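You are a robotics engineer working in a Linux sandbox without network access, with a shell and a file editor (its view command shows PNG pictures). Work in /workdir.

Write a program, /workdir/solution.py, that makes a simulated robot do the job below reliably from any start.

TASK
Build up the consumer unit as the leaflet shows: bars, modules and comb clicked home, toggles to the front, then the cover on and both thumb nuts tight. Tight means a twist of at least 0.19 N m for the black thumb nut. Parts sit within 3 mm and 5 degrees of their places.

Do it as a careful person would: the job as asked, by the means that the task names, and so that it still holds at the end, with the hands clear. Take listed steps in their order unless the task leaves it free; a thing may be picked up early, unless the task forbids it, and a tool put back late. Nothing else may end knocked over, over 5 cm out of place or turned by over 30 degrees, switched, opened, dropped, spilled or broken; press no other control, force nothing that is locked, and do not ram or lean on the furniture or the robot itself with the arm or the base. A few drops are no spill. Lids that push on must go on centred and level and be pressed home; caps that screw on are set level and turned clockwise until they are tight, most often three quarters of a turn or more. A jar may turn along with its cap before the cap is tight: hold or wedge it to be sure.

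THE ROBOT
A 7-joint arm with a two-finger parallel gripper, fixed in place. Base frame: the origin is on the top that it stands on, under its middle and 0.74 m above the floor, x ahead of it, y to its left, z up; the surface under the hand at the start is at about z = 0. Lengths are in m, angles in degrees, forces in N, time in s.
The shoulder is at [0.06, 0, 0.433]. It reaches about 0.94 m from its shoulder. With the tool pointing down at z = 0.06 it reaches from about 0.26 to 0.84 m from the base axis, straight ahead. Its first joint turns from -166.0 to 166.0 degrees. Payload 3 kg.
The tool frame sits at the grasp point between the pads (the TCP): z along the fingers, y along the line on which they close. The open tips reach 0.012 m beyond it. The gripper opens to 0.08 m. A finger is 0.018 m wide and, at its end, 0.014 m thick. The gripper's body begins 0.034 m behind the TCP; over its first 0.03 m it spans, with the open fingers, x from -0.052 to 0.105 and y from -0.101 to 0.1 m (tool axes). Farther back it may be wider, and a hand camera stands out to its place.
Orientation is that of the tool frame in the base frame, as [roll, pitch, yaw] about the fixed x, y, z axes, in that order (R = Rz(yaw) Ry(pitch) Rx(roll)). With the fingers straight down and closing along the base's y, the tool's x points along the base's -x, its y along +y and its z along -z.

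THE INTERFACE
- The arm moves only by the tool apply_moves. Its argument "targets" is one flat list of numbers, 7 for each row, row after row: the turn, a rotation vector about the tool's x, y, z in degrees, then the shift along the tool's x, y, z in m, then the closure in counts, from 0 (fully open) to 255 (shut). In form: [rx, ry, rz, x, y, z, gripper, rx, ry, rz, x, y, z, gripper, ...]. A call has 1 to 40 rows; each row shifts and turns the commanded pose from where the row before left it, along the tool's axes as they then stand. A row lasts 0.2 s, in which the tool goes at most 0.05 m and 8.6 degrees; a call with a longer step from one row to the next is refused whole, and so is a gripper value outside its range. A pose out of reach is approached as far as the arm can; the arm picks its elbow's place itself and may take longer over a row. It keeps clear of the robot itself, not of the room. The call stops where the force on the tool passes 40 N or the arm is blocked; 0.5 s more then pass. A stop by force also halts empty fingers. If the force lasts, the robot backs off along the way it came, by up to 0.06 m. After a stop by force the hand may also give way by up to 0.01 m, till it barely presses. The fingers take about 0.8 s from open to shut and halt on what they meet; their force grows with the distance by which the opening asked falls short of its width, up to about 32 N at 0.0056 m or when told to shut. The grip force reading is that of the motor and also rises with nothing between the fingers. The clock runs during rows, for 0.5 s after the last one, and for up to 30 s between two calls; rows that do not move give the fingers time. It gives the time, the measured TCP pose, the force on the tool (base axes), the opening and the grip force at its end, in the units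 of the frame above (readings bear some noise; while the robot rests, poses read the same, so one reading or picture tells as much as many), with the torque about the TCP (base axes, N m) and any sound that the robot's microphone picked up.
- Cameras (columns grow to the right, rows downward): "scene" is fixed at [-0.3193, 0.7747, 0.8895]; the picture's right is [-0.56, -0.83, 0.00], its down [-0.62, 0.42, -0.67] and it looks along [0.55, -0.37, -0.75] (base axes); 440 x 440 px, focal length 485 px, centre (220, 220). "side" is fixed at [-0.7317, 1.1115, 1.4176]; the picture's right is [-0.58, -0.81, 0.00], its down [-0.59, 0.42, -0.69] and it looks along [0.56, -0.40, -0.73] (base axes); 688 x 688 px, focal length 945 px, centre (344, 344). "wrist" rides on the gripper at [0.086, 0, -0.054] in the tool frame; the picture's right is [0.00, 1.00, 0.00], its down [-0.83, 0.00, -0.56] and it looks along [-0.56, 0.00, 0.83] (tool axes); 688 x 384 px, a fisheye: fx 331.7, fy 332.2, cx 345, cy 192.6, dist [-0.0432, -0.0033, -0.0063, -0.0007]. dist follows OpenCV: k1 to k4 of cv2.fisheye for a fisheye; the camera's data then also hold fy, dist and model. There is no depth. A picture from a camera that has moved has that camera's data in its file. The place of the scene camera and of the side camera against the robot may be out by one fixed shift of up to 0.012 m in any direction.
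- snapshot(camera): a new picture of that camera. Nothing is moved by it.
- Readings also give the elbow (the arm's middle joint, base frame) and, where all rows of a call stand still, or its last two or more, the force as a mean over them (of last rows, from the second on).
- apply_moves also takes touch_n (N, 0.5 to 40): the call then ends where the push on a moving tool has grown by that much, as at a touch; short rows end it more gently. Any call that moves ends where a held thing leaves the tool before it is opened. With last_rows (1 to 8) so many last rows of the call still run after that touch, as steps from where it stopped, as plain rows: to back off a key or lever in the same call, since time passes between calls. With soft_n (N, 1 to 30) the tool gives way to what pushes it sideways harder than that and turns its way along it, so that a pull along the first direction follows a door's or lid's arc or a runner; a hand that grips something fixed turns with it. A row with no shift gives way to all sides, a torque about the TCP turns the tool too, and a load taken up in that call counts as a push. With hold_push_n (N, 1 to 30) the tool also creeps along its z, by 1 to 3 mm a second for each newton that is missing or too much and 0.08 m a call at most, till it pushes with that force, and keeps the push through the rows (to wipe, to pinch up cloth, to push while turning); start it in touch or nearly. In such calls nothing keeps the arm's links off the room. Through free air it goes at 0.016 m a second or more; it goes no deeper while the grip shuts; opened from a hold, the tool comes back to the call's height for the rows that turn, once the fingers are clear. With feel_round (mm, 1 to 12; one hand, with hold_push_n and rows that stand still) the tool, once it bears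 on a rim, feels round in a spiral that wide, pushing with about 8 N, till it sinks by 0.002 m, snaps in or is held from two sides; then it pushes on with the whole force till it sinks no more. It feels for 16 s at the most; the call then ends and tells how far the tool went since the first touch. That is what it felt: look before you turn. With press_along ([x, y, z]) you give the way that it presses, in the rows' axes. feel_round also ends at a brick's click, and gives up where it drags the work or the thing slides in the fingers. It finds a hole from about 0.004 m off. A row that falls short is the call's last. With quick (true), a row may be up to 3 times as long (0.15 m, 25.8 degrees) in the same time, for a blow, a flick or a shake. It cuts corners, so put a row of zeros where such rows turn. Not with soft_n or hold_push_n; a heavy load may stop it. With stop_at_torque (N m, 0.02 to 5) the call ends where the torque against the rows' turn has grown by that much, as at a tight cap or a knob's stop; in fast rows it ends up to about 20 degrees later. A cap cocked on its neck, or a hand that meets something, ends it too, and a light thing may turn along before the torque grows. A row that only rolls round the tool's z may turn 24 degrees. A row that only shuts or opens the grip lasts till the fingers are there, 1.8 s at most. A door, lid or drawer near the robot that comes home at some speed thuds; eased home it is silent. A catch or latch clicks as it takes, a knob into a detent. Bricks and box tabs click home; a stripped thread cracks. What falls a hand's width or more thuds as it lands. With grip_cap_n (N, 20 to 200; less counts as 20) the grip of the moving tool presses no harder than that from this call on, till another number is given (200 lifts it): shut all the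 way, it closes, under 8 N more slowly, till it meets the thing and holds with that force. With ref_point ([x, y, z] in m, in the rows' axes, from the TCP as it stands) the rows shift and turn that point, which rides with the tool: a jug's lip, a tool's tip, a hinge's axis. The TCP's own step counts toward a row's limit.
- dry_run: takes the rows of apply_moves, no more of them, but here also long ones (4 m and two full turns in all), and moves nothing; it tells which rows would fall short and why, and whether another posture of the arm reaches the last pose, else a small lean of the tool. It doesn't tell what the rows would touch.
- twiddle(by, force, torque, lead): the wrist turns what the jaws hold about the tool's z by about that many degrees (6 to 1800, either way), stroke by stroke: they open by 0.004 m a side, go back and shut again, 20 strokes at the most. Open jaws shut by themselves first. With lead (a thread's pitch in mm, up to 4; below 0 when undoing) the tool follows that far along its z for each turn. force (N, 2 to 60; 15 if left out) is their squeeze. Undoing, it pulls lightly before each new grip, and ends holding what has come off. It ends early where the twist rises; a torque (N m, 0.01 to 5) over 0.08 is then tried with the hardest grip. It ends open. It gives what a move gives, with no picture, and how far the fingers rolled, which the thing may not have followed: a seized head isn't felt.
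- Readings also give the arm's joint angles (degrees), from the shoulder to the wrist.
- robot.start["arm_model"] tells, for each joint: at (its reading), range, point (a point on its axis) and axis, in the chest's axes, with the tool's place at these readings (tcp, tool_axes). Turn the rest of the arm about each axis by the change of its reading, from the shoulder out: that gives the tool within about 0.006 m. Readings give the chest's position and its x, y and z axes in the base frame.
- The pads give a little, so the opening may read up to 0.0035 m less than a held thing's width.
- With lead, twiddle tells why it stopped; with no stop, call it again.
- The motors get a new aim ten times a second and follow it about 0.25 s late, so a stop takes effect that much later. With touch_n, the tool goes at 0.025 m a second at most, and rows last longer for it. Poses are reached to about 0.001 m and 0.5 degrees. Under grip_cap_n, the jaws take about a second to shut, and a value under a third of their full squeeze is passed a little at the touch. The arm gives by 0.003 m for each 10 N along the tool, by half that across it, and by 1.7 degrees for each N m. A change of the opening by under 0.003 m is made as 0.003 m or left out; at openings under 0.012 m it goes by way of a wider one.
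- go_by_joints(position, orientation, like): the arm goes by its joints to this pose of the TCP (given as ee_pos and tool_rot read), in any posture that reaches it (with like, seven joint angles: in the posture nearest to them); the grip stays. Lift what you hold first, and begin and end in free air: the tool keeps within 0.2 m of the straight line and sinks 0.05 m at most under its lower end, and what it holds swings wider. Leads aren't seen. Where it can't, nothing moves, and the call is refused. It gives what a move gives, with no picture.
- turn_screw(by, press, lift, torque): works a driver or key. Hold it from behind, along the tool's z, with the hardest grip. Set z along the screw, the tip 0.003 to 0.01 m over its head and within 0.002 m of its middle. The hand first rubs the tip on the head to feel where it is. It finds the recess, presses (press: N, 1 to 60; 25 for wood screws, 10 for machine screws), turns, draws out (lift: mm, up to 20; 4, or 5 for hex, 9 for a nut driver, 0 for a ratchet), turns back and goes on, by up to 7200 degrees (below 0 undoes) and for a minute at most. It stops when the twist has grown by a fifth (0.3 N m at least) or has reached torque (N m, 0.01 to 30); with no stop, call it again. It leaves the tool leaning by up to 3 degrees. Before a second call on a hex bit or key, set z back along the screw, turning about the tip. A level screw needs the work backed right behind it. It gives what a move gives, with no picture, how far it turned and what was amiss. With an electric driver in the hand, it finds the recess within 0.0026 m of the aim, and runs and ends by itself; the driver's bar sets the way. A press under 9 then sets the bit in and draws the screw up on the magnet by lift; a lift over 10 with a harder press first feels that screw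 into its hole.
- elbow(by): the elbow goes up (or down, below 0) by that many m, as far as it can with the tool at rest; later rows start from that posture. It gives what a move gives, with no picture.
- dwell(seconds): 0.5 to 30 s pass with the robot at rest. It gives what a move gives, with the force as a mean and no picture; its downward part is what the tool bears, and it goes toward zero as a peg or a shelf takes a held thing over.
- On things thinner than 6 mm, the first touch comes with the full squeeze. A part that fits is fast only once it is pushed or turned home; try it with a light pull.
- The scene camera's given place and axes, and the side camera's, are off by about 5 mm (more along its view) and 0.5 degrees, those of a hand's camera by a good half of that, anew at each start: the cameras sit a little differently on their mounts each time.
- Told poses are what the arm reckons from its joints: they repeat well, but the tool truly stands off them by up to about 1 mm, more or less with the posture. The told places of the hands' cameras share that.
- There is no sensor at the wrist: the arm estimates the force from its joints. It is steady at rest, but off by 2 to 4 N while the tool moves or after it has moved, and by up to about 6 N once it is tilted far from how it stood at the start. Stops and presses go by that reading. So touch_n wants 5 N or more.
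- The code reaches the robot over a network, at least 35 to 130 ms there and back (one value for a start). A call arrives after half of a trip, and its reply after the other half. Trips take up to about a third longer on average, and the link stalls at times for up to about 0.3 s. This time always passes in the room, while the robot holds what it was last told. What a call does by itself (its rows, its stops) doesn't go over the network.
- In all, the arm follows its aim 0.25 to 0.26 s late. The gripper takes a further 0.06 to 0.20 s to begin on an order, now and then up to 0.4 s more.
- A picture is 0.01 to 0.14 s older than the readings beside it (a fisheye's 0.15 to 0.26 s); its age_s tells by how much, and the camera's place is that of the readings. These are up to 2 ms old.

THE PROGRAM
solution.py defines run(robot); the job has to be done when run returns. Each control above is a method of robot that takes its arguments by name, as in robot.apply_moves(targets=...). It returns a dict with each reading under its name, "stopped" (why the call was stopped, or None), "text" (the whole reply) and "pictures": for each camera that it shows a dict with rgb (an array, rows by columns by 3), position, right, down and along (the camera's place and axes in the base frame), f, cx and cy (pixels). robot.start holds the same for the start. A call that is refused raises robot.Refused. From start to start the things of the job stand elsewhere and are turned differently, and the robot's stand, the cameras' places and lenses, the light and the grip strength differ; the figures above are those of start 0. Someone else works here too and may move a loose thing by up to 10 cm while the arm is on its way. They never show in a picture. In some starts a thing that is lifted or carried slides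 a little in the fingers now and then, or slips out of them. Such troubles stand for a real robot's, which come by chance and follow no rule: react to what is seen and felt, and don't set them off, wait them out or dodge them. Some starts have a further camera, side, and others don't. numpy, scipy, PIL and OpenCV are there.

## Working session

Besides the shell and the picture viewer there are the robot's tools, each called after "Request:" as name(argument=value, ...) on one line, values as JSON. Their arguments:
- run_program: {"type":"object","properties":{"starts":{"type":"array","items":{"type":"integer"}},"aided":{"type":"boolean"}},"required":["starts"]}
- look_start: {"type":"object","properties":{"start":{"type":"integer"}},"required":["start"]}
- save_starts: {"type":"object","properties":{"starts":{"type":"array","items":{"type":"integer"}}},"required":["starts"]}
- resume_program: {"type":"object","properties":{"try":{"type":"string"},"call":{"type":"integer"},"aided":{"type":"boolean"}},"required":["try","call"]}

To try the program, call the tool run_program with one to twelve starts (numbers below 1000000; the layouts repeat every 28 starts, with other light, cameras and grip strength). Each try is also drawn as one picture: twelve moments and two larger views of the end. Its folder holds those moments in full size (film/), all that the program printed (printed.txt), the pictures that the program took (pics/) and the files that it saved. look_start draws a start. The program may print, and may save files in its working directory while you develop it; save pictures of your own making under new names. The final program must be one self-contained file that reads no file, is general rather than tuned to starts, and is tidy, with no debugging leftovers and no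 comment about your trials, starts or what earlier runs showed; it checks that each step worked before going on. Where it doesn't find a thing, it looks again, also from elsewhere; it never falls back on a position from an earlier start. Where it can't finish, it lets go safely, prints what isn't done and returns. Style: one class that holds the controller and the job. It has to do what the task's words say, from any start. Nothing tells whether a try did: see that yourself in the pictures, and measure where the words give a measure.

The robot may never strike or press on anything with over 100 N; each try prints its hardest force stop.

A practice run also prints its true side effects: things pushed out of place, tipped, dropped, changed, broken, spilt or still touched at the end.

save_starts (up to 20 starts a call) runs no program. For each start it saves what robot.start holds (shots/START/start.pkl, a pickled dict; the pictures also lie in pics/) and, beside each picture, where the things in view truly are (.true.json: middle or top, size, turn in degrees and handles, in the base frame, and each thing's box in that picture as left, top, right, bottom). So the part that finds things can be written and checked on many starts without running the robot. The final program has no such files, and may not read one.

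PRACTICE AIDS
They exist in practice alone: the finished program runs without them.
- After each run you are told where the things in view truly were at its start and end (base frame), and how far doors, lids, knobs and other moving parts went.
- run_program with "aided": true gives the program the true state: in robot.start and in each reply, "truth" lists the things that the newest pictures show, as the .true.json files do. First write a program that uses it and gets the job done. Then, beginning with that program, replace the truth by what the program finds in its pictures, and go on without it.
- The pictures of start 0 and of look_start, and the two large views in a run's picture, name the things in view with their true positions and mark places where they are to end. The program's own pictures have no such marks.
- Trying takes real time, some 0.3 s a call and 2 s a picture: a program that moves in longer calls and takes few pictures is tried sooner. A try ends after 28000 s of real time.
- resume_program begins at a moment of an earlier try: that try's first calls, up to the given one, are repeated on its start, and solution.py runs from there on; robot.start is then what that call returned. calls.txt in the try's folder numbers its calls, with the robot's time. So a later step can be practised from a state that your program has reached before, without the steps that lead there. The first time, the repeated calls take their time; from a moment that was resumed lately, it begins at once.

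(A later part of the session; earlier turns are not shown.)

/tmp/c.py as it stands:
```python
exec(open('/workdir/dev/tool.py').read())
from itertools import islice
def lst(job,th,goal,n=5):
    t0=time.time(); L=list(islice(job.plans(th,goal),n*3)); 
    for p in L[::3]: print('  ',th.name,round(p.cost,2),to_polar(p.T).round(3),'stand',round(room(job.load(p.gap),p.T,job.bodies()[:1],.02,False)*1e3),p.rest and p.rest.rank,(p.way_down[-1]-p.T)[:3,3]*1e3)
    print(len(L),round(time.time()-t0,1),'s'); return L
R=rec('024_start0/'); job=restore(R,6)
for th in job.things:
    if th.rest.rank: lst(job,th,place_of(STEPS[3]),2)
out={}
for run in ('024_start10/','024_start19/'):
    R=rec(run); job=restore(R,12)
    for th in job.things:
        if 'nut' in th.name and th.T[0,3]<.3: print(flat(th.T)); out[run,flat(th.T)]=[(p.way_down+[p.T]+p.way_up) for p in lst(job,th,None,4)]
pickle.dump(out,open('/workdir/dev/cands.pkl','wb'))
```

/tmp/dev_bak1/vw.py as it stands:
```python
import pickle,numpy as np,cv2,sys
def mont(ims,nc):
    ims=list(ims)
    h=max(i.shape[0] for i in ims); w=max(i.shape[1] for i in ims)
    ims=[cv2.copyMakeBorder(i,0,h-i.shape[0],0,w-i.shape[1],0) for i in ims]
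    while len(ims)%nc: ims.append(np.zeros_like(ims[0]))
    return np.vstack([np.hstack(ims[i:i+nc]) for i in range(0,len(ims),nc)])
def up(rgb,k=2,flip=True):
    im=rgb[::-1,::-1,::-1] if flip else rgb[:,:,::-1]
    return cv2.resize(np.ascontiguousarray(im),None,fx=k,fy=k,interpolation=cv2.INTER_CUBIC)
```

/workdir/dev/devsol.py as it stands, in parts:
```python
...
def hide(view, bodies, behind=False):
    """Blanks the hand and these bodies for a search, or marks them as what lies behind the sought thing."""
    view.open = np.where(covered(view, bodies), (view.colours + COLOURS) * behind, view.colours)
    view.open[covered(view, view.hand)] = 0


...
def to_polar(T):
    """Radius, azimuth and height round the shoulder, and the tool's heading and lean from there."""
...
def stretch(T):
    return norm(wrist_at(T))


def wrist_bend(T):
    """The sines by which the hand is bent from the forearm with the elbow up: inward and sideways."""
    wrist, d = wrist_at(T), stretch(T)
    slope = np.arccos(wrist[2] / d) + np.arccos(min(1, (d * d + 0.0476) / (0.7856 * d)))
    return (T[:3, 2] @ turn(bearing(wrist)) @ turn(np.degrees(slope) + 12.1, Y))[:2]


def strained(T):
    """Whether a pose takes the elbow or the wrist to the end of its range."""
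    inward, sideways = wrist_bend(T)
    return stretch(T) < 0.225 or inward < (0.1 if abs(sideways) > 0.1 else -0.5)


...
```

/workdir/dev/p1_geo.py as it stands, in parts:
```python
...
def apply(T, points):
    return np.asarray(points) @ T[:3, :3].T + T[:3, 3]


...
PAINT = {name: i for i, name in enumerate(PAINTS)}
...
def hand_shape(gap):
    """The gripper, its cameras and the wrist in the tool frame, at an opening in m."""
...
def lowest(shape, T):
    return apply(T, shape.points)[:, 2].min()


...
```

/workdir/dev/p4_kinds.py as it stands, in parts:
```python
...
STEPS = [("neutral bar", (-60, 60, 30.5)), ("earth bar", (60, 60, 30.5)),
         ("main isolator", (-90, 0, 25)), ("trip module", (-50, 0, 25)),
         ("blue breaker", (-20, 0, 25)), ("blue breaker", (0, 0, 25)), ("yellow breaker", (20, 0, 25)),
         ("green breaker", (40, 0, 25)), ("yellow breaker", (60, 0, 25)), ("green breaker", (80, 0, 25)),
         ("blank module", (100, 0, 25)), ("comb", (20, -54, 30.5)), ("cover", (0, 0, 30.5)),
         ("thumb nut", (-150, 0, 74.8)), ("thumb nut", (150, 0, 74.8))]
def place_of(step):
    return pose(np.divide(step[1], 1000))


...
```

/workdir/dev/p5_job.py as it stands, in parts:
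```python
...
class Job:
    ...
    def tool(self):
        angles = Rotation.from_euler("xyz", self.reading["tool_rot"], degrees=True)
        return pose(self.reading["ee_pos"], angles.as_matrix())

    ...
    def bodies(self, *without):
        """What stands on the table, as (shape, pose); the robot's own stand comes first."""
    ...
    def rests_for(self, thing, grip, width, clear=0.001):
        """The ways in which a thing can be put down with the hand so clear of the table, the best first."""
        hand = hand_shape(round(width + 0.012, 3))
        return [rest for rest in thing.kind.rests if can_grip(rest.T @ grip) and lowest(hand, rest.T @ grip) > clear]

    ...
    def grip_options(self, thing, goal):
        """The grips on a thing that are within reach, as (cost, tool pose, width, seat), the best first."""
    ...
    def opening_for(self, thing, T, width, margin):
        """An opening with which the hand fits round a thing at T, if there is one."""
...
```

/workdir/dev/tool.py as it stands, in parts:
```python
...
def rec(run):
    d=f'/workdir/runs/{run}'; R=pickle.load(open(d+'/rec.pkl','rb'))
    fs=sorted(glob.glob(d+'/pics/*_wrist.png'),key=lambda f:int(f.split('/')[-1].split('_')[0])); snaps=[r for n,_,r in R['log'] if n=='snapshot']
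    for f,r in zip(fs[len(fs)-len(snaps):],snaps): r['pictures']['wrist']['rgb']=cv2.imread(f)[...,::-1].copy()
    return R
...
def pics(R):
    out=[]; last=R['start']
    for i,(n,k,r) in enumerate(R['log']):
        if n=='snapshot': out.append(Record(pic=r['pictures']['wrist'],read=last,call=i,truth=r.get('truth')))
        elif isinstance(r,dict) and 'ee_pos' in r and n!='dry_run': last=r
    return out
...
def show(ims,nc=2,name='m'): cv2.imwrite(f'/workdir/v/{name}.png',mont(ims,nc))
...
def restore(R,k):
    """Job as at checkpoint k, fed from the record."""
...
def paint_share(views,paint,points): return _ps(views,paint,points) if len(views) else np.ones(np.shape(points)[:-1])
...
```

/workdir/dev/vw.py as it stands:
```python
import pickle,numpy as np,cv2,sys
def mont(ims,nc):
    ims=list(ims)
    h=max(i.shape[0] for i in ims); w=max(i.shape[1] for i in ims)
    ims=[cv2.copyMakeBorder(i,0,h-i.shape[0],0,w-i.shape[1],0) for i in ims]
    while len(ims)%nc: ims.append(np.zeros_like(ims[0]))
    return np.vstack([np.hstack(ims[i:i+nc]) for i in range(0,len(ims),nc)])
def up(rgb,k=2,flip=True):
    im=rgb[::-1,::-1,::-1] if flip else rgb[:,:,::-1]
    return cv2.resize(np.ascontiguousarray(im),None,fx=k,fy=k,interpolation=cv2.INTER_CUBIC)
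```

```bash
cd /workdir && cat > dev/n.sh <<'E'
# usage: n.sh RUN from-pattern count
grep -v "^   call" /workdir/runs/$1/notes.txt | awk -v p="$2" '$0~p{f=1} f' | awk '/\[pic/{pic=$2; next} {if(pic!=""){printf "p%s", pic; pic=""} print}' | head -${3:-60} | cut -c1-${4:-170}
E
bash dev/n.sh 029_start49 "^==" 62
```

```text
== ('neutral bar', (-60, 60, 30.5)) 0 91.6 [-12.4, 13.5, 4.8, 152.8, -4.0, 13.9, -126.3]
  plan neutral bar -0.29 [ 0.32 34.91  0.02 17.63 -0.    0.  ] 0.03 seat [ 0.  0. 20.] [ 0.  0. 20.]
p17  search neutral bar [(0.52, (326, 185, 0, -128), 0, 0), (0.15, (334, 184, 0, -138), 0, 0), (0.06, (273, 150, 0, 16), 0, 0)]
  plan neutral bar -1.29 [ 0.32 34.83  0.02 17.45 -0.    0.  ] 0.03 seat [ 0.  0. 20.] [ 0.  0. 20.]
CHAOS neutral bar (412, 245, 127, -127)
   heard thud
SETBACK the neutral bar is no longer in the hand
== ('neutral bar', (-60, 60, 30.5)) 1 134.9 [37.5, 21.8, -3.6, 153.0, 12.5, -1.2, -30.5]
p20  search neutral bar [(0.57, (410, 244, 7, -110), 90, 2), (0.45, (410, 244, 6, -110), 91, 3), (0.42, (410, 244, 5, 70), 88, 3)]
  plan neutral bar 9.51 [  0.46  36.1    0.02  33.82 -16.7   24.92] 0.042 (302, 302, 45, -55) [ 0.  0. 20.] [ 0.  0. 20.]
p21  search neutral bar [(0.62, (410, 245, 7, 70), 90, 2), (0.47, (410, 245, 6, 70), 88, 3), (0.46, (410, 244, 5, -110), 87, 3)]
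  plan neutral bar 8.51 [  0.46  36.12   0.02  33.74 -16.66  24.95] 0.042 (302, 302, 45, 125) [ 0.  0. 20.] [ 0.  0. 20.]
SETBACK the fingers closed to 0 mm on the neutral bar
== ('neutral bar', (-60, 60, 30.5)) 2 182.5 [56.7, 49.4, -15.0, 116.5, -1.8, 42.4, -24.0]
p24  search neutral bar [(0.58, (470, 316, 7, 69), 90, 2), (0.57, (470, 316, 7, 69), 90, 2), (0.49, (470, 316, 6, -111), 90, 3)]
  plan neutral bar 10.44 [  0.55  38.43   0.02  30.62 -25.47  43.03] 0.042 (344, 345, 45, 125) [ 0.  0. 20.] [ 0.  0. 20.]
p25  search neutral bar [(0.61, (470, 316, 7, 69), 90, 2), (0.58, (470, 317, 7, -111), 90, 2), (0.49, (470, 316, 6, -111), 88, 3)]
  plan neutral bar 9.44 [  0.55  38.5    0.02  30.75 -25.57  42.97] 0.042 (344, 345, 45, 125) [ 0.  0. 20.] [ 0.  0. 20.]
p26   in hand [ 0.62 -0.35 -0.2   0.1  -0.5  -0.31] 0.61 
  plan neutral bar 8.23 [ 0.46 50.3   0.08 82.73 -0.    0.  ] 0.042 (344, 345, 45, 125) [ 0.  0. 20.] [ 0.  0. 20.]
p27  search neutral bar [(0.59, (345, 345, 45, 127), 90, 1), (0.39, (345, 351, 45, 8), 90, 1)]
  plan neutral bar 7.23 [ 0.46 50.25  0.08 82.09 -0.    0.  ] 0.042 (344, 345, 45, 125) [ 0.  0. 20.] [ 0.  0. 20.]
p28   in hand [ 0.8  -0.13 -0.13  0.02 -0.29 -0.16] 0.68 
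  plan neutral bar 8.23 [ 0.46 50.3   0.08 82.73 -0.    0.  ] 0.042 (344, 345, 45, 125) [ 0.  0. 20.] [ 0.  0. 20.]
p29  search neutral bar [(0.59, (345, 344, 45, 128), 90, 1), (0.54, (345, 343, 45, 117), 90, 1), (0.43, (344, 349, 45, 40), 90, 1)]
  plan neutral bar 7.23 [ 0.46 50.17  0.08 82.6  -0.    0.  ] 0.042 (344, 345, 45, 125) [ 0.  0. 20.] [ 0.  0. 20.]
p30   in hand [ 1.4  -0.1   0.12  0.29 -0.55 -0.01] 0.68 
  plan neutral bar 8.23 [ 0.46 50.3   0.08 82.73 -0.    0.  ] 0.042 (344, 345, 45, 125) [ 0.  0. 20.] [ 0.  0. 20.]
p31  search neutral bar [(0.59, (344, 345, 45, 127), 90, 1), (0.57, (344, 345, 45, 7), 90, 1), (0.4, (347, 351, 45, 52), 90, 1)]
  plan neutral bar 7.23 [ 0.46 50.31  0.08 81.84 -0.    0.  ] 0.042 (344, 345, 45, 125) [ 0.  0. 20.] [ 0.  0. 20.]
p32   in hand [ 0.25 -0.08 -0.12  0.16  0.1  -0.63] 0.68 
SETBACK no grip suits the neutral bar
== ('neutral bar', (-60, 60, 30.5)) 3 308.6 [59.3, 23.5, -6.9, 142.7, 12.4, 14.4, -92.6]
p35  search neutral bar [(0.51, (345, 344, 45, 131), 90, 1), (0.5, (345, 344, 45, 17), 90, 1), (0.48, (345, 344, 45, -124), 90, 1)]
  plan neutral bar 8.24 [ 0.46 50.2   0.08 86.32 -0.    0.  ] 0.042 (344, 345, 45, 125) [ 0.  0. 20.] [ 0.  0. 20.]
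p36  search neutral bar [(0.55, (345, 344, 45, 134), 90, 1), (0.53, (345, 344, 45, -21), 90, 1), (0.5, (345, 344, 45, -137), 90, 3)]
  plan neutral bar 7.24 [ 0.46 50.21  0.08 84.67 -0.    0.  ] 0.042 (344, 345, 45, 125) [ 0.  0. 20.] [ 0.  0. 20.]
p37   in hand [ 0.96 -0.3   0.15  0.44 -0.09 -0.82] 0.68 
  plan neutral bar 8.23 [ 0.46 50.3   0.08 82.73 -0.    0.  ] 0.042 (344, 345, 45, 125) [ 0.  0. 20.] [ 0.  0. 20.]
p38  search neutral bar [(0.59, (345, 345, 45, 123), 90, 1), (0.57, (345, 345, 45, 35), 90, 1), (0.4, (346, 351, 45, 79), 90, 1)]
  plan neutral bar 7.23 [ 0.46 50.23  0.08 81.81 -0.    0.  ] 0.042 (344, 345, 45, 125) [ 0.  0. 20.] [ 0.  0. 20.]
p39   in hand [ 0.85 -0.21  0.04  0.36 -0.46 -0.27] 0.69 
  plan neutral bar 8.23 [ 0.46 50.3   0.08 82.73 -0.    0.  ] 0.042 (344, 345, 45, 125) [ 0.  0. 20.] [ 0.  0. 20.]
p40  search neutral bar [(0.59, (345, 345, 45, 126), 90, 1), (0.57, (345, 345, 45, 42), 90, 1), (0.42, (345, 350, 45, 55), 90, 1)]
  plan neutral bar 7.23 [ 0.46 50.25  0.08 81.74 -0.    0.  ] 0.042 (344, 345, 45, 125) [ 0.  0. 20.] [ 0.  0. 20.]
p41   in hand [ 0.68 -0.26 -0.    0.18 -0.31 -0.11] 0.68 
  plan neutral bar 8.23 [ 0.46 50.3   0.08 82.73 -0.    0.  ] 0.042 (344, 345, 45, 125) [ 0.  0. 20.] [ 0.  0. 20.]
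p42  search neutral bar [(0.58, (345, 344, 45, 137), 90, 1), (0.58, (345, 344, 45, 127), 90, 1), (0.42, (344, 349, 45, 47), 90, 1)]
  plan neutral bar 7.24 [ 0.46 50.17  0.08 84.01 -0.    0.  ] 0.042 (344, 345, 45, 125) [ 0.  0. 20.] [ 0.  0. 20.]
p43   in hand [ 0.7  -0.39 -0.13  0.26 -0.37 -0.3 ] 0.68 
SETBACK no grip suits the neutral bar
== ('neutral bar', (-60, 60, 30.5)) 4 431.7 [70.1, 24.4, -15.5, 142.1, 24.8, 15.6, -101.6]
p46  search neutral bar [(0.52, (346, 344, 45, -26), 90, 1), (0.52, (345, 345, 45, 23), 90, 1), (0.5, (345, 345, 45, -86), 90, 1)]
  plan neutral bar 8.25 [ 0.46 50.27  0.08 87.72  0.    0.  ] 0.042 (344, 345, 45, 125) [ 0.  0. 20.] [ 0.  0. 20.]
p47  search neutral bar [(0.56, (345, 345, 45, -46), 90, 1), (0.54, (345, 344, 45, 155), 90, 1), (0.54, (345, 345, 45, 50), 90, 1)]
  plan neutral bar 7.24 [ 0.46 50.24  0.08 84.81  0.   -0.  ] 0.042 (344, 345, 45, 125) [ 0.  0. 20.] [ 0.  0. 20.]
p48   in hand [ 1.   -0.07 -0.03  0.01 -0.41 -0.65] 0.68 
  plan neutral bar 8.23 [ 0.46 50.3   0.08 82.73 -0.    0.  ] 0.042 (344, 345, 45, 125) [ 0.  0. 20.] [ 0.  0. 20.]
p49  search neutral bar [(0.59, (345, 344, 45, 150), 90, 1), (0.41, (345, 350, 45, 95), 90, 1), (0.39, (354, 356, 45, 87), 90, 1)]
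  plan neutral bar 7.23 [ 0.46 50.24  0.08 82.94 -0.   -0.  ] 0.042 (344, 345, 45, 125) [ 0.  0. 20.] [ 0.  0. 20.]
p50   in hand [ 0.9  -0.27 -0.08  0.37 -0.29 -0.45] 0.69 
  plan neutral bar 8.23 [ 0.46 50.3   0.08 82.73 -0.    0.  ] 0.042 (344, 345, 45, 125) [ 0.  0. 20.] [ 0.  0. 20.]
```

```bash
cd /workdir && cat dev/c.py dev/tr.py; grep -n "call" runs/029_start49/notes.txt | head -4; python3 dev/c.py 029_start49 66 84 | cut -c1-200
```

```text
import sys
exec(open('/workdir/dev/tool.py').read())
R=rec(sys.argv[1]+'/'); a=int(sys.argv[2]); b=int(sys.argv[3])
for i,(n,k,r) in list(enumerate(R['log']))[a:b]:
    if n=='snapshot': print(i,'pic',sum(x[0]=='snapshot' for x in R['log'][:i])); continue
    if not isinstance(r,dict): print(i,n,'REFUSED',r); continue
    if n=='dry_run': print(i,'dry',r['text'][:120].replace('\n','|')); continue
    print(i,n[:5],len(k.get('targets',[]))//7,{a:b for a,b in k.items() if a not in('targets','position','orientation','like')} or '',r['time_s'],(toolof(r)[:3,3]*1e3).round().astype(int),to_polar(toolof(r))[3:].round().astype(int),r['wrist_force'],r['finger_gap'],np.round(r['joint angles']).astype(int),(r['stopped'] or '')[:90],[str(r[x])[:110] for x in r if 'reach' in x or 'heard' in x] or '')
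import sys
exec(open('/workdir/dev/tool.py').read())
R=rec(sys.argv[1]+'/'); last=None
for i,(n,k,r) in enumerate(R['log']):
    if isinstance(r,dict) and r.get('truth'):
        now=[(t['centre'],t['yaw'],t['tilt']) for t in r['truth'] if sys.argv[2] in t['name']]
        if now and now!=last and i>=int(sys.argv[3]): print(i,n[:5],now)
        last=now or last
39:   call 49 cpu 30
48:   call 59 cpu 31
59:   call 80 cpu 47
90:   call 154 cpu 64
66 pic 19
67 apply 16  151.6 [459 152 310] [90  0  0] [0.0, -0.8, 1.6] 0.0121 [ 54 -12 -34 150 -10  40 -82]  
68 elbow 0 {'by': 0.3} 152.6 [459 152 310] [90  0  0] [-0.3, -0.7, 1.4] 0.0121 [ 54 -12 -34 150 -10  40 -82]  ['row 1']
69 pic 20
70 dry every row is in reach
71 elbow 0 {'by': 0.3} 160.2 [459 152 310] [90  0  0] [0.0, -0.6, 1.5] 0.0121 [ 54 -12 -34 150 -10  40 -82]  ['row 1']
72 apply 11  163.4 [434 272 125] [ 34 -17  25] [1.9, -1.0, 1.6] 0.042 [ 68  35 -26 124   2  51 -29]  
73 elbow 0 {'by': 0.3} 164.5 [434 272 125] [ 34 -17  25] [1.8, -1.2, 1.5] 0.042 [ 61  33 -19 124  -4  51 -25]  ['row 1']
74 apply 3  165.7 [434 273 110] [ 34 -17  25] [1.7, -1.1, 1.7] 0.042 [ 60  36 -19 123  -4  50 -25]  
75 pic 21
76 dry every row is in reach
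77 apply 1  176.3 [434 272 110] [ 34 -17  25] [1.9, -1.0, 1.6] 0.042 [ 60  36 -19 123  -4  50 -25]  
78 apply 10 {'touch_n': 12} 181.3 [433 272  16] [ 34 -17  25] [1.9, -1.3, 2.2] 0.042 [ 57  49 -15 117  -2  42 -24]  
79 apply 1  182.5 [433 272  16] [ 34 -17  25] [2.2, -1.1, 1.6] 0.0 [ 57  49 -15 116  -2  42 -24]  
80 apply 1  183.8 [433 272  16] [ 34 -17  25] [2.0, -1.2, 1.7] 0.0121 [ 57  49 -15 116  -2  42 -24]  
81 apply 6  185.6 [434 272 125] [ 34 -17  25] [2.2, 1.4, -1.2] 0.0121 [ 60  33 -19 124  -4  51 -25]  
82 apply 2  186.6 [434 273 170] [ 34 -17  25] [1.5, 1.1, 0.0] 0.0121 [ 61  27 -20 125  -6  56 -24]  
83 elbow 0 {'by': 0.3} 187.6 [434 273 169] [ 34 -17  25] [1.6, 1.1, 0.0] 0.0121 [ 61  27 -20 125  -6  56 -24]  ['row 1']
```

```bash
cd /workdir && grep -v "\[pic" runs/029_start48/notes.txt | grep -B3 -A3 "stopped 1" | cut -c1-170;  echo; grep -v "\[pic" runs/029_start49/notes.txt | grep -B3 -A3 "no longer" | tail -n +9 | cut -c1-170; echo; grep -v "\[pic" runs/029_start50/notes.txt | grep -B4 -A3 "no longer" | tail -n 8 | cut -c1-170
```

```text
  plan blue breaker 7.72 [ 0.52 69.39  0.01 22.67  0.    0.  ] 0.06 (93, 484, 9, 32) [ 0.  0. 20.] [ 0.  0. 20.]
  search blue breaker [(0.54, (240, 543, 9, -61), 90, 1), (0.48, (240, 543, 9, -8), 90, 1), (0.42, (240, 543, 9, 120), 90, 1)]
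  plan blue breaker 6.72 [ 0.52 69.54  0.01 22.31 -0.    0.  ] 0.06 (93, 484, 9, 32) [ 0.  0. 20.] [ 0.  0. 20.]
SETBACK the hand stopped 15 mm and 0 degrees short
== ('blue breaker', (-20, 0, 25)) 2 920.0 [74.4, 45.1, -3.1, 124.2, 11.2, 11.1, -30.4]
   call 489 cpu 170
  search blue breaker [(0.5, (242, 543, 9, -61), 90, 1), (0.44, (242, 543, 9, 24), 90, 1), (0.44, (242, 543, 9, -25), 90, 1)]
--
  search blue breaker [(0.59, (156, 508, 9, -132), 90, 1), (0.5, (156, 508, 9, -77), 90, 1), (0.15, (98, 511, 9, -48), 90, 1)]
  plan blue breaker 6.88 [  0.47  83.27   0.01 -40.13   0.     0.  ] 0.06 (93, 484, 9, 32) [ 0.  0. 20.] [ 0.  0. 20.]
   stopped: stopped in row 9: the force on the tool passed its limit at 40 N (the readings are from after the stop); the c [1.9, -2.1, 1.7]
SETBACK the hand stopped 16 mm and 0 degrees short
== ('blue breaker', (-20, 0, 25)) 3 998.9 [94.3, 42.7, -5.3, 131.6, 31.5, 6.7, 15.9]
   call 527 cpu 193
  search blue breaker [(0.51, (157, 509, 9, 109), 90, 1), (0.5, (157, 509, 9, -17), 90, 1), (0.5, (157, 509, 9, -163), 90, 1)]
--
  plan blank module 7.73 [ 0.69 63.35  0.01 19.87 -0.    0.  ] 0.06 (137, 576, 9, 14) [ 0.  0. 20.] [ 0.  0. 20.]
  search blank module [(0.59, (374, 667, 9, -87), 90, 1), (0.49, (374, 667, 9, 101), 90, 1), (0.49, (374, 667, 9, 120), 90, 1)]
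  plan blank module 6.73 [ 0.69 63.4   0.01 19.63 -0.    0.  ] 0.06 (137, 576, 9, 14) [ 0.  0. 20.] [ 0.  0. 20.]
SETBACK the hand stopped 15 mm and 0 degrees short
== ('blank module', (100, 0, 25)) 3 2150.6 [70.6, 62.4, -8.1, 84.3, 13.2, 34.2, -27.1]
   call 1089 cpu 420
  search blank module [(0.58, (375, 669, 9, -83), 90, 1), (0.5, (375, 669, 9, 108), 90, 1), (0.33, (376, 670, 6, -12), 90, 3)]

  plan neutral bar 8.24 [ 0.46 50.12  0.08 84.85 -0.    0.  ] 0.042 (344, 345, 45, 125) [ 0.  0. 20.] [ 0.  0. 20.]
  search neutral bar [(0.56, (345, 343, 45, -161), 90, 1), (0.56, (345, 343, 45, 134), 90, 1), (0.53, (345, 344, 45, 166), 90, 1)]
  plan neutral bar 7.24 [ 0.46 50.16  0.08 84.47 -0.   -0.  ] 0.042 (344, 345, 45, 125) [ 0.  0. 20.] [ 0.  0. 20.]
SETBACK the neutral bar is no longer in the hand
== ('neutral bar', (-60, 60, 30.5)) 7 716.9 [77.8, 19.5, -23.6, 143.7, 23.4, 19.7, -101.7]
   call 400 cpu 142
  search neutral bar [(0.52, (349, 340, 45, 130), 90, 1), (0.52, (349, 340, 45, -93), 90, 1), (0.52, (349, 340, 45, -177), 90, 1)]
--
  plan neutral bar 8.23 [ 0.46 50.3   0.08 82.73 -0.    0.  ] 0.042 (344, 345, 45, 125) [ 0.  0. 20.] [ 0.  0. 20.]
  search neutral bar [(0.59, (344, 344, 45, -114), 90, 1), (0.53, (345, 343, 45, 136), 90, 1), (0.4, (344, 357, 45, 46), 90, 1)]
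  plan neutral bar 7.23 [ 0.46 50.25  0.08 82.9   0.   -0.  ] 0.042 (344, 345, 45, 125) [ 0.  0. 20.] [ 0.  0. 20.]
SETBACK the neutral bar is no longer in the hand
== ('neutral bar', (-60, 60, 30.5)) 9 899.3 [67.2, 18.7, -14.4, 143.9, 13.7, 18.6, -92.9]
   call 505 cpu 179
  search neutral bar [(0.59, (284, 352, 7, 7), 90, 2), (0.55, (284, 352, 7, -173), 90, 2), (0.52, (284, 352, 6, -173), 87, 3)]
--
  plan neutral bar 8.51 [  0.45  55.16   0.02 131.6   18.7   16.6 ] 0.042 (264, 342, 45, 125) [ 0.  0. 20.] [ 0.  0. 20.]
CHAOS neutral bar (317, 369, 126, 7)
   heard thud
SETBACK the neutral bar is no longer in the hand
== ('neutral bar', (-60, 60, 30.5)) 10 951.3 [70.8, 25.9, -19.4, 137.1, 25.7, 34.8, -158.5]
   call 526 cpu 193
  search neutral bar [(0.54, (274, 412, 7, -166), 90, 2), (0.5, (274, 412, 7, -166), 90, 2), (0.48, (274, 412, 7, -166), 88, 3)]

  search earth bar [(0.53, (343, 426, 45, 141), 90, 1), (0.52, (343, 427, 45, -143), 90, 1), (0.48, (343, 426, 45, -161), 90, 3)]
  plan earth bar 7.22 [ 0.52 56.04  0.08 75.69 -0.    0.  ] 0.042 (343, 427, 45, 132) [ 0.  0. 20.] [ 0.  0. 20.]
CHAOS earth bar (352, 435, 165, -49)
   heard thud, thud, thud
SETBACK the earth bar is no longer in the hand
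== ('earth bar', (60, 60, 30.5)) 11 1339.7 [95.3, 30.8, -37.8, 126.6, 4.7, 40.1, -74.4]
   call 794 cpu 260
  search earth bar [(0.12, (576, 316, 45, 75), 90, 1), (0.11, (561, 316, 45, 110), 90, 1), (0.1, (564, 326, 45, -38), 90, 1)]
```

```bash
cd /workdir && bash dev/n.sh 029_start49 "30.5.. 10 " 12; cat > /tmp/b.py <<'E'
exec(open('/workdir/dev/tool.py').read())
R=rec('029_start49'); job=restore(R,4); job.can_follow=lambda p:True
th=next(t for t in job.things if t.name=='neutral bar'); goal=place_of(STEPS[0])
for c,T,w,s in job.grip_options(th,goal):
    r=[r.rank for r in job.rests_for(th,inv(th.T)@T,w)]
    if 0 in r: print('   ',round(c,2),to_polar(T),w,r,job.opening_for(th,T,w,.003),strained(T),wrist_bend(T),stretch(T),(inv(th.T)@T)[:3,3]*1e3)
hand=hand_shape(.026)
for g in th.kind.grips:
    if abs(g.width-.0136)<1e-4 and g.T[0,3]>.02 and -.95<g.T[2,2]<-.6: print(round(np.degrees(np.arccos(-g.T[2,2]))),g.T[0,2].round(2),round(lowest(hand,g.T)*1e3,1),end=' | ')
E
python3 /tmp/b.py
```

```text
== ('neutral bar', (-60, 60, 30.5)) 10 951.3 [70.8, 25.9, -19.4, 137.1, 25.7, 34.8, -158.5]
p93  search neutral bar [(0.54, (274, 412, 7, -166), 90, 2), (0.5, (274, 412, 7, -166), 90, 2), (0.48, (274, 412, 7, -166), 88, 3)]
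  plan neutral bar 9.52 [  0.48  58.52   0.02 135.8   17.43  17.92] 0.042 (272, 406, 45, -55) [ 0.  0. 20.] [ 0.  0. 20.]
p94  search neutral bar [(0.56, (273, 412, 7, 15), 90, 2), (0.53, (274, 412, 7, 15), 90, 2), (0.5, (273, 412, 6, 15), 89, 3)]
  plan neutral bar 8.52 [  0.48  58.57   0.02 135.94  17.38  17.97] 0.042 (272, 406, 45, 125) [ 0.  0. 20.] [ 0.  0. 20.]
p95   in hand [ 0.15 -0.16  0.92  0.04 -0.04 -0.13] 0.57 
   heard thud, thud
  plan neutral bar 8.19 [ 0.47 63.05  0.08 24.98 -0.    0.  ] 0.03 (263, 411, 45, 125) [ 0.  0. 20.] [ 0.  0. 20.]
p96  search neutral bar [(0.01, (377, 450, 45, 117), 90, 1), (0.0, (374, 443, 45, 150), 90, 1), (0.0, (293, 378, 45, 77), 90, 1)]
p99  search neutral bar [(0.04, (303, 526, 0, 169), 0, 0), (0.03, (477, 204, 119, 161), 121, 3), (0.03, (464, 221, 127, -176), 116, 3)]
p111  search neutral bar [(0.15, (549, 201, 45, 63), 90, 1), (0.15, (548, 180, 45, -57), 90, 1), (0.14, (548, 189, 45, -42), 90, 1)]
p114  search neutral bar [(0.11, (556, 192, 45, 26), 90, 1), (0.11, (551, 209, 45, -136), 90, 1), (0.11, (549, 194, 45, -97), 90, 1)]
50 0.77 -40.0 | 45 0.71 -30.7 | 40 0.64 -21.1 | 35 0.57 -11.3 | 30 0.5 -1.3 | 25 0.42 0.9 | 20 0.34 1.3 | 20 -0.34 1.3 | 25 -0.42 0.9 | 30 -0.5 0.4 | 35 -0.57 0.1 | 40 -0.64 -0.1 | 45 -0.71 -0.3 | 50 -0.77 -3.8 | 50 0.77 -3.8 | 45 0.71 -0.3 | 40 0.64 -0.1 | 35 0.57 0.1 | 30 0.5 0.4 | 25 0.42 0.9 | 20 0.34 1.3 | 20 -0.34 1.3 | 25 -0.42 0.9 | 30 -0.5 -1.3 | 35 -0.57 -11.3 | 40 -0.64 -21.1 | 45 -0.71 -30.7 | 50 -0.77 -40.0 | 
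```

```bash
cd /workdir && python3 dev/c.py 029_start49 541 558 | cut -c1-230; cat > /tmp/b.py <<'E'
exec(open('/workdir/dev/tool.py').read())
R=rec('029_start49'); P=pics(R)
show([up(P[i].pic['rgb'][100:384,170:520],2,False) for i in (26,95,28,21)],2)
E
python3 /tmp/b.py
```

```text
541 elbow 0 {'by': 0.3} 984.1 [364 286 311] [90  0  0] [0.0, -0.3, 0.2] 0.0121 [ 75 -13 -33 151 -11  41 -82]  ['row 1']
542 apply 18  988.7 [310 408 125] [136  17  18] [1.5, -0.5, -0.6] 0.042 [  74   33  -19  124   35   51 -167]  
543 elbow 0 {'by': 0.3} 990.0 [310 408 124] [136  17  18] [1.4, 0.3, -0.1] 0.042 [  59   31   -4  125   25   47 -160]  ['row 1']
544 apply 3  991.2 [310 408 110] [136  17  18] [1.9, 0.4, -0.8] 0.042 [  58   33   -4  124   25   46 -161]  
545 pic 94
546 dry every row is in reach
547 apply 1  1002.2 [310 408 110] [136  17  18] [1.9, 0.4, -0.8] 0.042 [  58   33   -4  124   25   46 -161]  
548 apply 10 {'touch_n': 12} 1007.2 [309 409  17] [136  17  18] [0.9, -0.8, -0.4] 0.042 [  55   47    0  117   27   38 -163]  
549 apply 1  1008.9 [309 409  17] [136  18  18] [1.3, -1.3, -0.3] 0.0253 [  56   47   -1  117   28   38 -164]  
550 apply 7  1011.0 [310 408 127] [136  17  18] [1.3, 1.7, -0.6] 0.0253 [  58   30   -3  125   24   47 -160]  
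551 apply 17  1015.0 [295 414 159] [32 38 24] [0.3, 0.4, 1.4] 0.0253 [ 63  34 -14 117  41  72 -72]  
552 elbow 0 {'by': 0.3} 1016.0 [295 414 159] [32 38 24] [0.2, 0.3, 1.4] 0.0253 [ 63  34 -14 117  41  72 -72]  ['row 1']
553 apply 15  1019.6 [282 419 189] [-64  58  29] [0.5, 0.1, 0.7] 0.0253 [ 65  40 -22 109  51  96  17]  
554 elbow 0 {'by': 0.3} 1020.7 [283 419 189] [-64  58  28] [1.4, 1.2, 1.0] 0.0253 [ 56  39 -12 110  47  92  20]  ['row 1']
555 apply 6  1022.6 [281 420 108] [-64  58  29] [1.3, 0.9, 0.9] 0.0253 [ 55  50 -10 104  48  88  16]  
556 elbow 0 {'by': 0.3} 1023.5 [281 420 108] [-64  58  29] [1.3, 0.7, 1.0] 0.0253 [ 55  50 -10 104  48  88  16]  ['row 1']
557 pic 95
```

View /workdir/v/m.png

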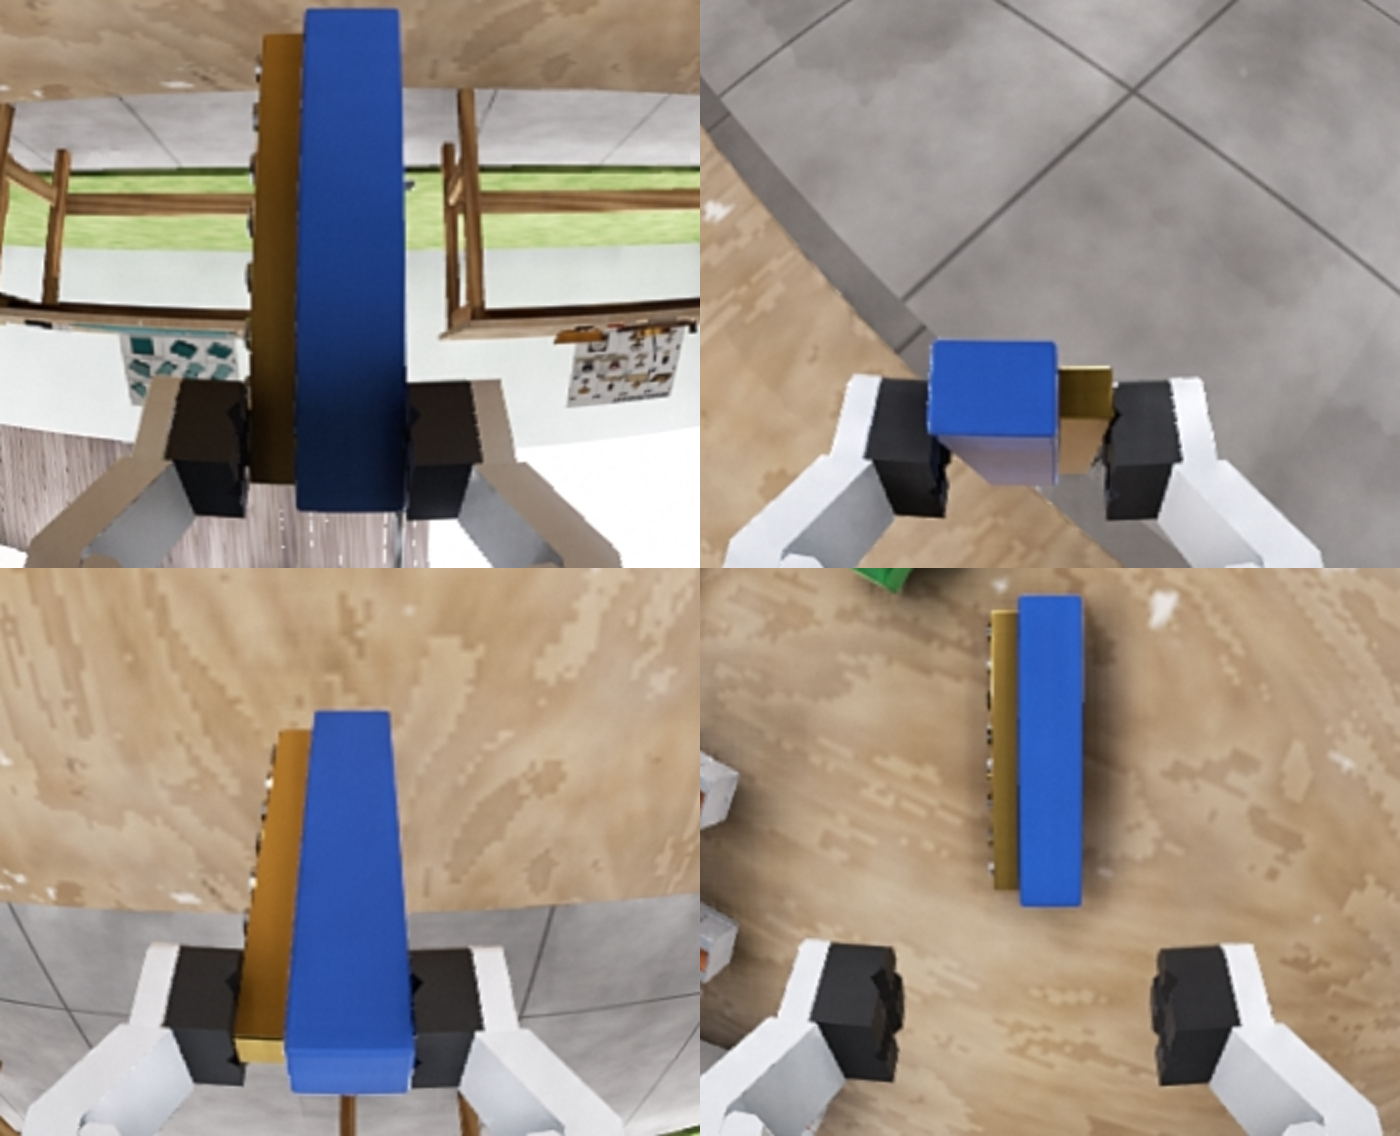

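```bash
cd /workdir && python3 dev/c.py 029_start49 558 563 | cut -c1-260; python3 dev/c.py 029_start50 788 795 | cut -c1-260; cat > /tmp/b.py <<'E'
exec(open('/workdir/dev/tool.py').read())
R=rec('029_start49'); P=pics(R)
g=lambda a:np.clip((a/255.)**.45*330,0,255).astype(np.uint8)
show([up(g(P[i].pic['rgb'][y:y+100,x:x+100]),5,False) for i,x,y in ((21,240,284),(21,365,284),(3,160,270),(3,435,270),(18,295,284),(5,435,270))],3)
E
python3 /tmp/b.py
```

```text
558 apply 4  1025.1 [281 419  88] [-64  58  29] [-0.3, 0.8, -0.3] 0.0253 [ 54  52  -9 103  48  87  15]  
559 apply 6 {'touch_n': 6} 1027.3 [282 419  78] [-64  58  29] [0.2, 1.0, 1.3] 0.0253 [ 55  54 -10 101  49  87  15] stopped in row 6: the force on the tool changed by as much as was asked; the commanded pos 
560 apply 1  1028.4 [282 419  78] [-64  58  28] [0.2, 1.0, 1.0] 0.0374 [ 55  54 -10 102  49  87  14]  
561 apply 4  1029.8 [282 419 128] [-64  58  28] [-0.2, 1.8, -0.9] 0.0374 [ 55  47 -10 106  48  89  16]  ['thud, thud']
562 dry every row is in reach
788 dry every row is in reach
789 apply 1  1329.2 [352 435 142] [76  0  0] [-1.1, 1.7, 0.0] 0.0418 [ 81  30 -22 130  26  24 -94]  
790 apply 8 {'touch_n': 12} 1332.8 [354 435  82] [76  0  0] [-1.7, 0.6, 1.8] 0.0418 [ 75  39 -15 126  31  19 -98]  
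791 apply 1  1334.2 [354 435  82] [76  0  0] [-1.8, 0.5, 1.9] 0.0256 [ 75  39 -15 126  31  19 -98]  
792 apply 8  1336.3 [352 435 192] [76  0  0] [-0.3, 2.2, -1.3] 0.0256 [ 84  22 -26 132  20  29 -90]  
793 apply 12  1339.7 [370 408 176] [ 77 -17   9] [-2.0, 2.6, 0.3] 0.0 [ 95  31 -38 127   5  40 -74]  ['thud, thud, thud']
794 apply 1  1340.7 [370 408 176] [ 77 -17   9] [-1.9, 2.6, 0.3] 0.0119 [ 95  31 -38 127   5  40 -74]  
```

View /workdir/v/m.png

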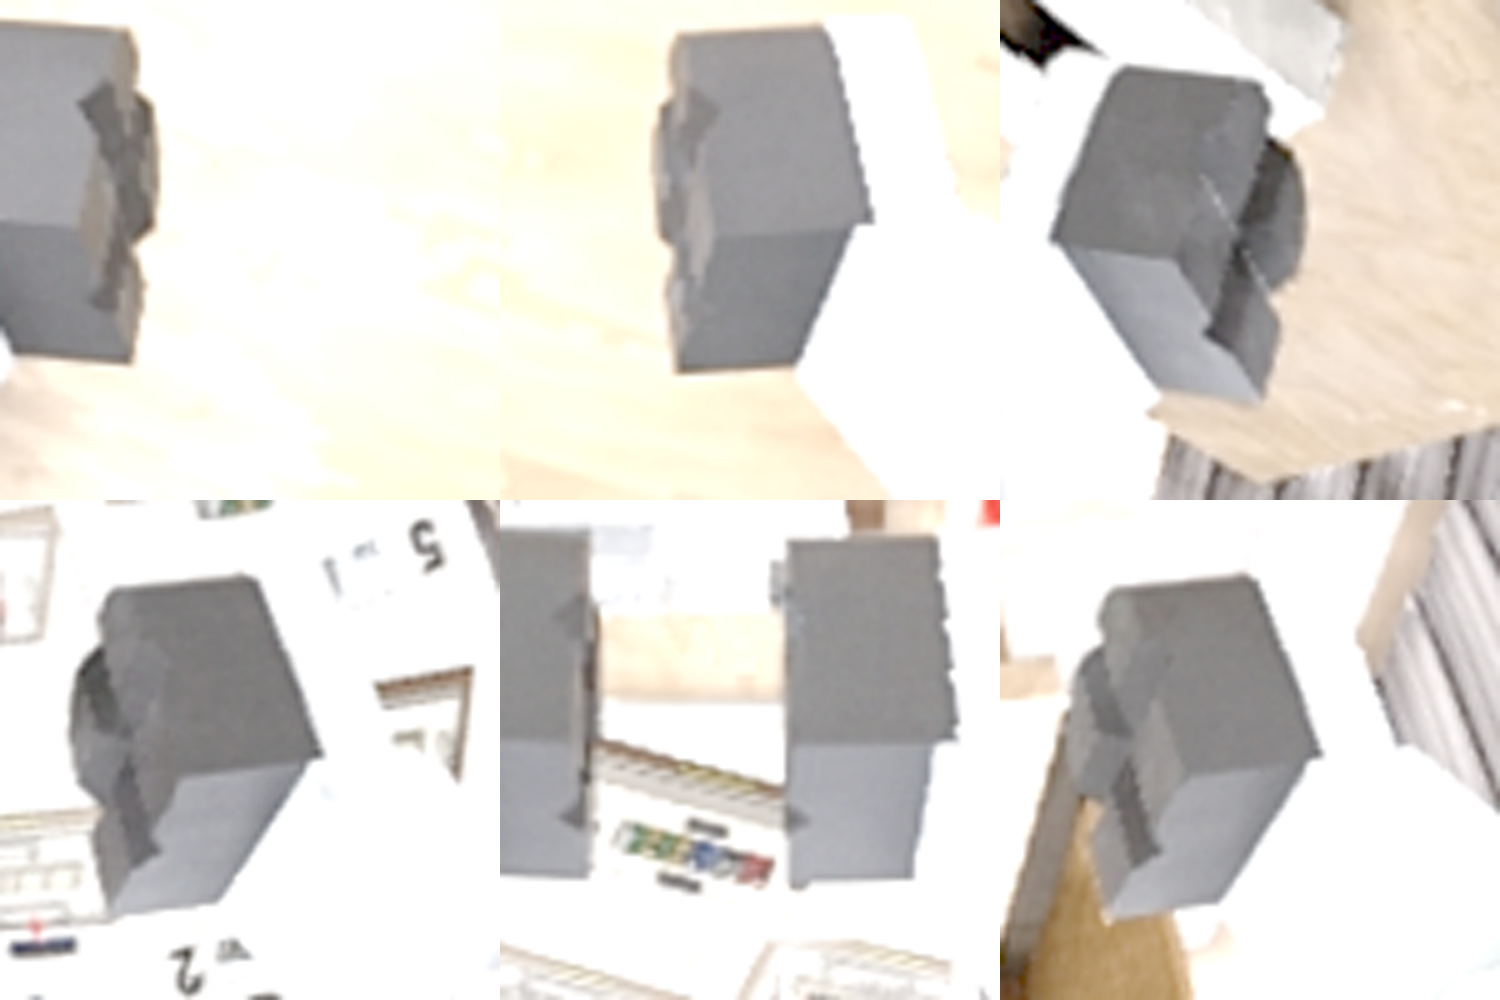

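```bash
cd /workdir && cat > /tmp/b.py <<'E'
exec(open('/workdir/dev/tool.py').read())
ims=[]
for run_,marks in (('029_start49',[(272,406),(344,345)]),('029_start50',[(343,427)]),('029_start48',[(93,484)]),('029_start45',[]),('028_start29',[]),('028_start41',[])):
    R=rec(run_); job=restore(R,0)
    g=np.stack(np.meshgrid(np.arange(-.3,1.05,.01),np.arange(1,-.85,-.01),[0]),-1)[:,:,0]
    for v in job.overview: hide(v,job.bodies(),True)
    m=paint_share(job.overview,PAINT['wood'],g)
    im=cv2.cvtColor(cv2.resize((m*255).astype(np.uint8),None,fx=3,fy=3,interpolation=0),cv2.COLOR_GRAY2BGR)
    px=lambda p:(int((p[0]+.3)*300),int((1-p[1])*300))
    for sh,T in job.bodies():
        for p in apply(T,sh.points[::3]): im[np.clip(px(p)[1],0,554),np.clip(px(p)[0],0,404)]=(255,80,0)
    for x,y in marks: cv2.circle(im,px((x/1e3,y/1e3)),4,(0,0,255),-1)
    for r in (.38,.62): cv2.circle(im,px((0,0)),int(r*300),(0,160,0),1)
    ims.append(im)
show(ims,3)
E
python3 /tmp/b.py
```

```text
(no output)
```

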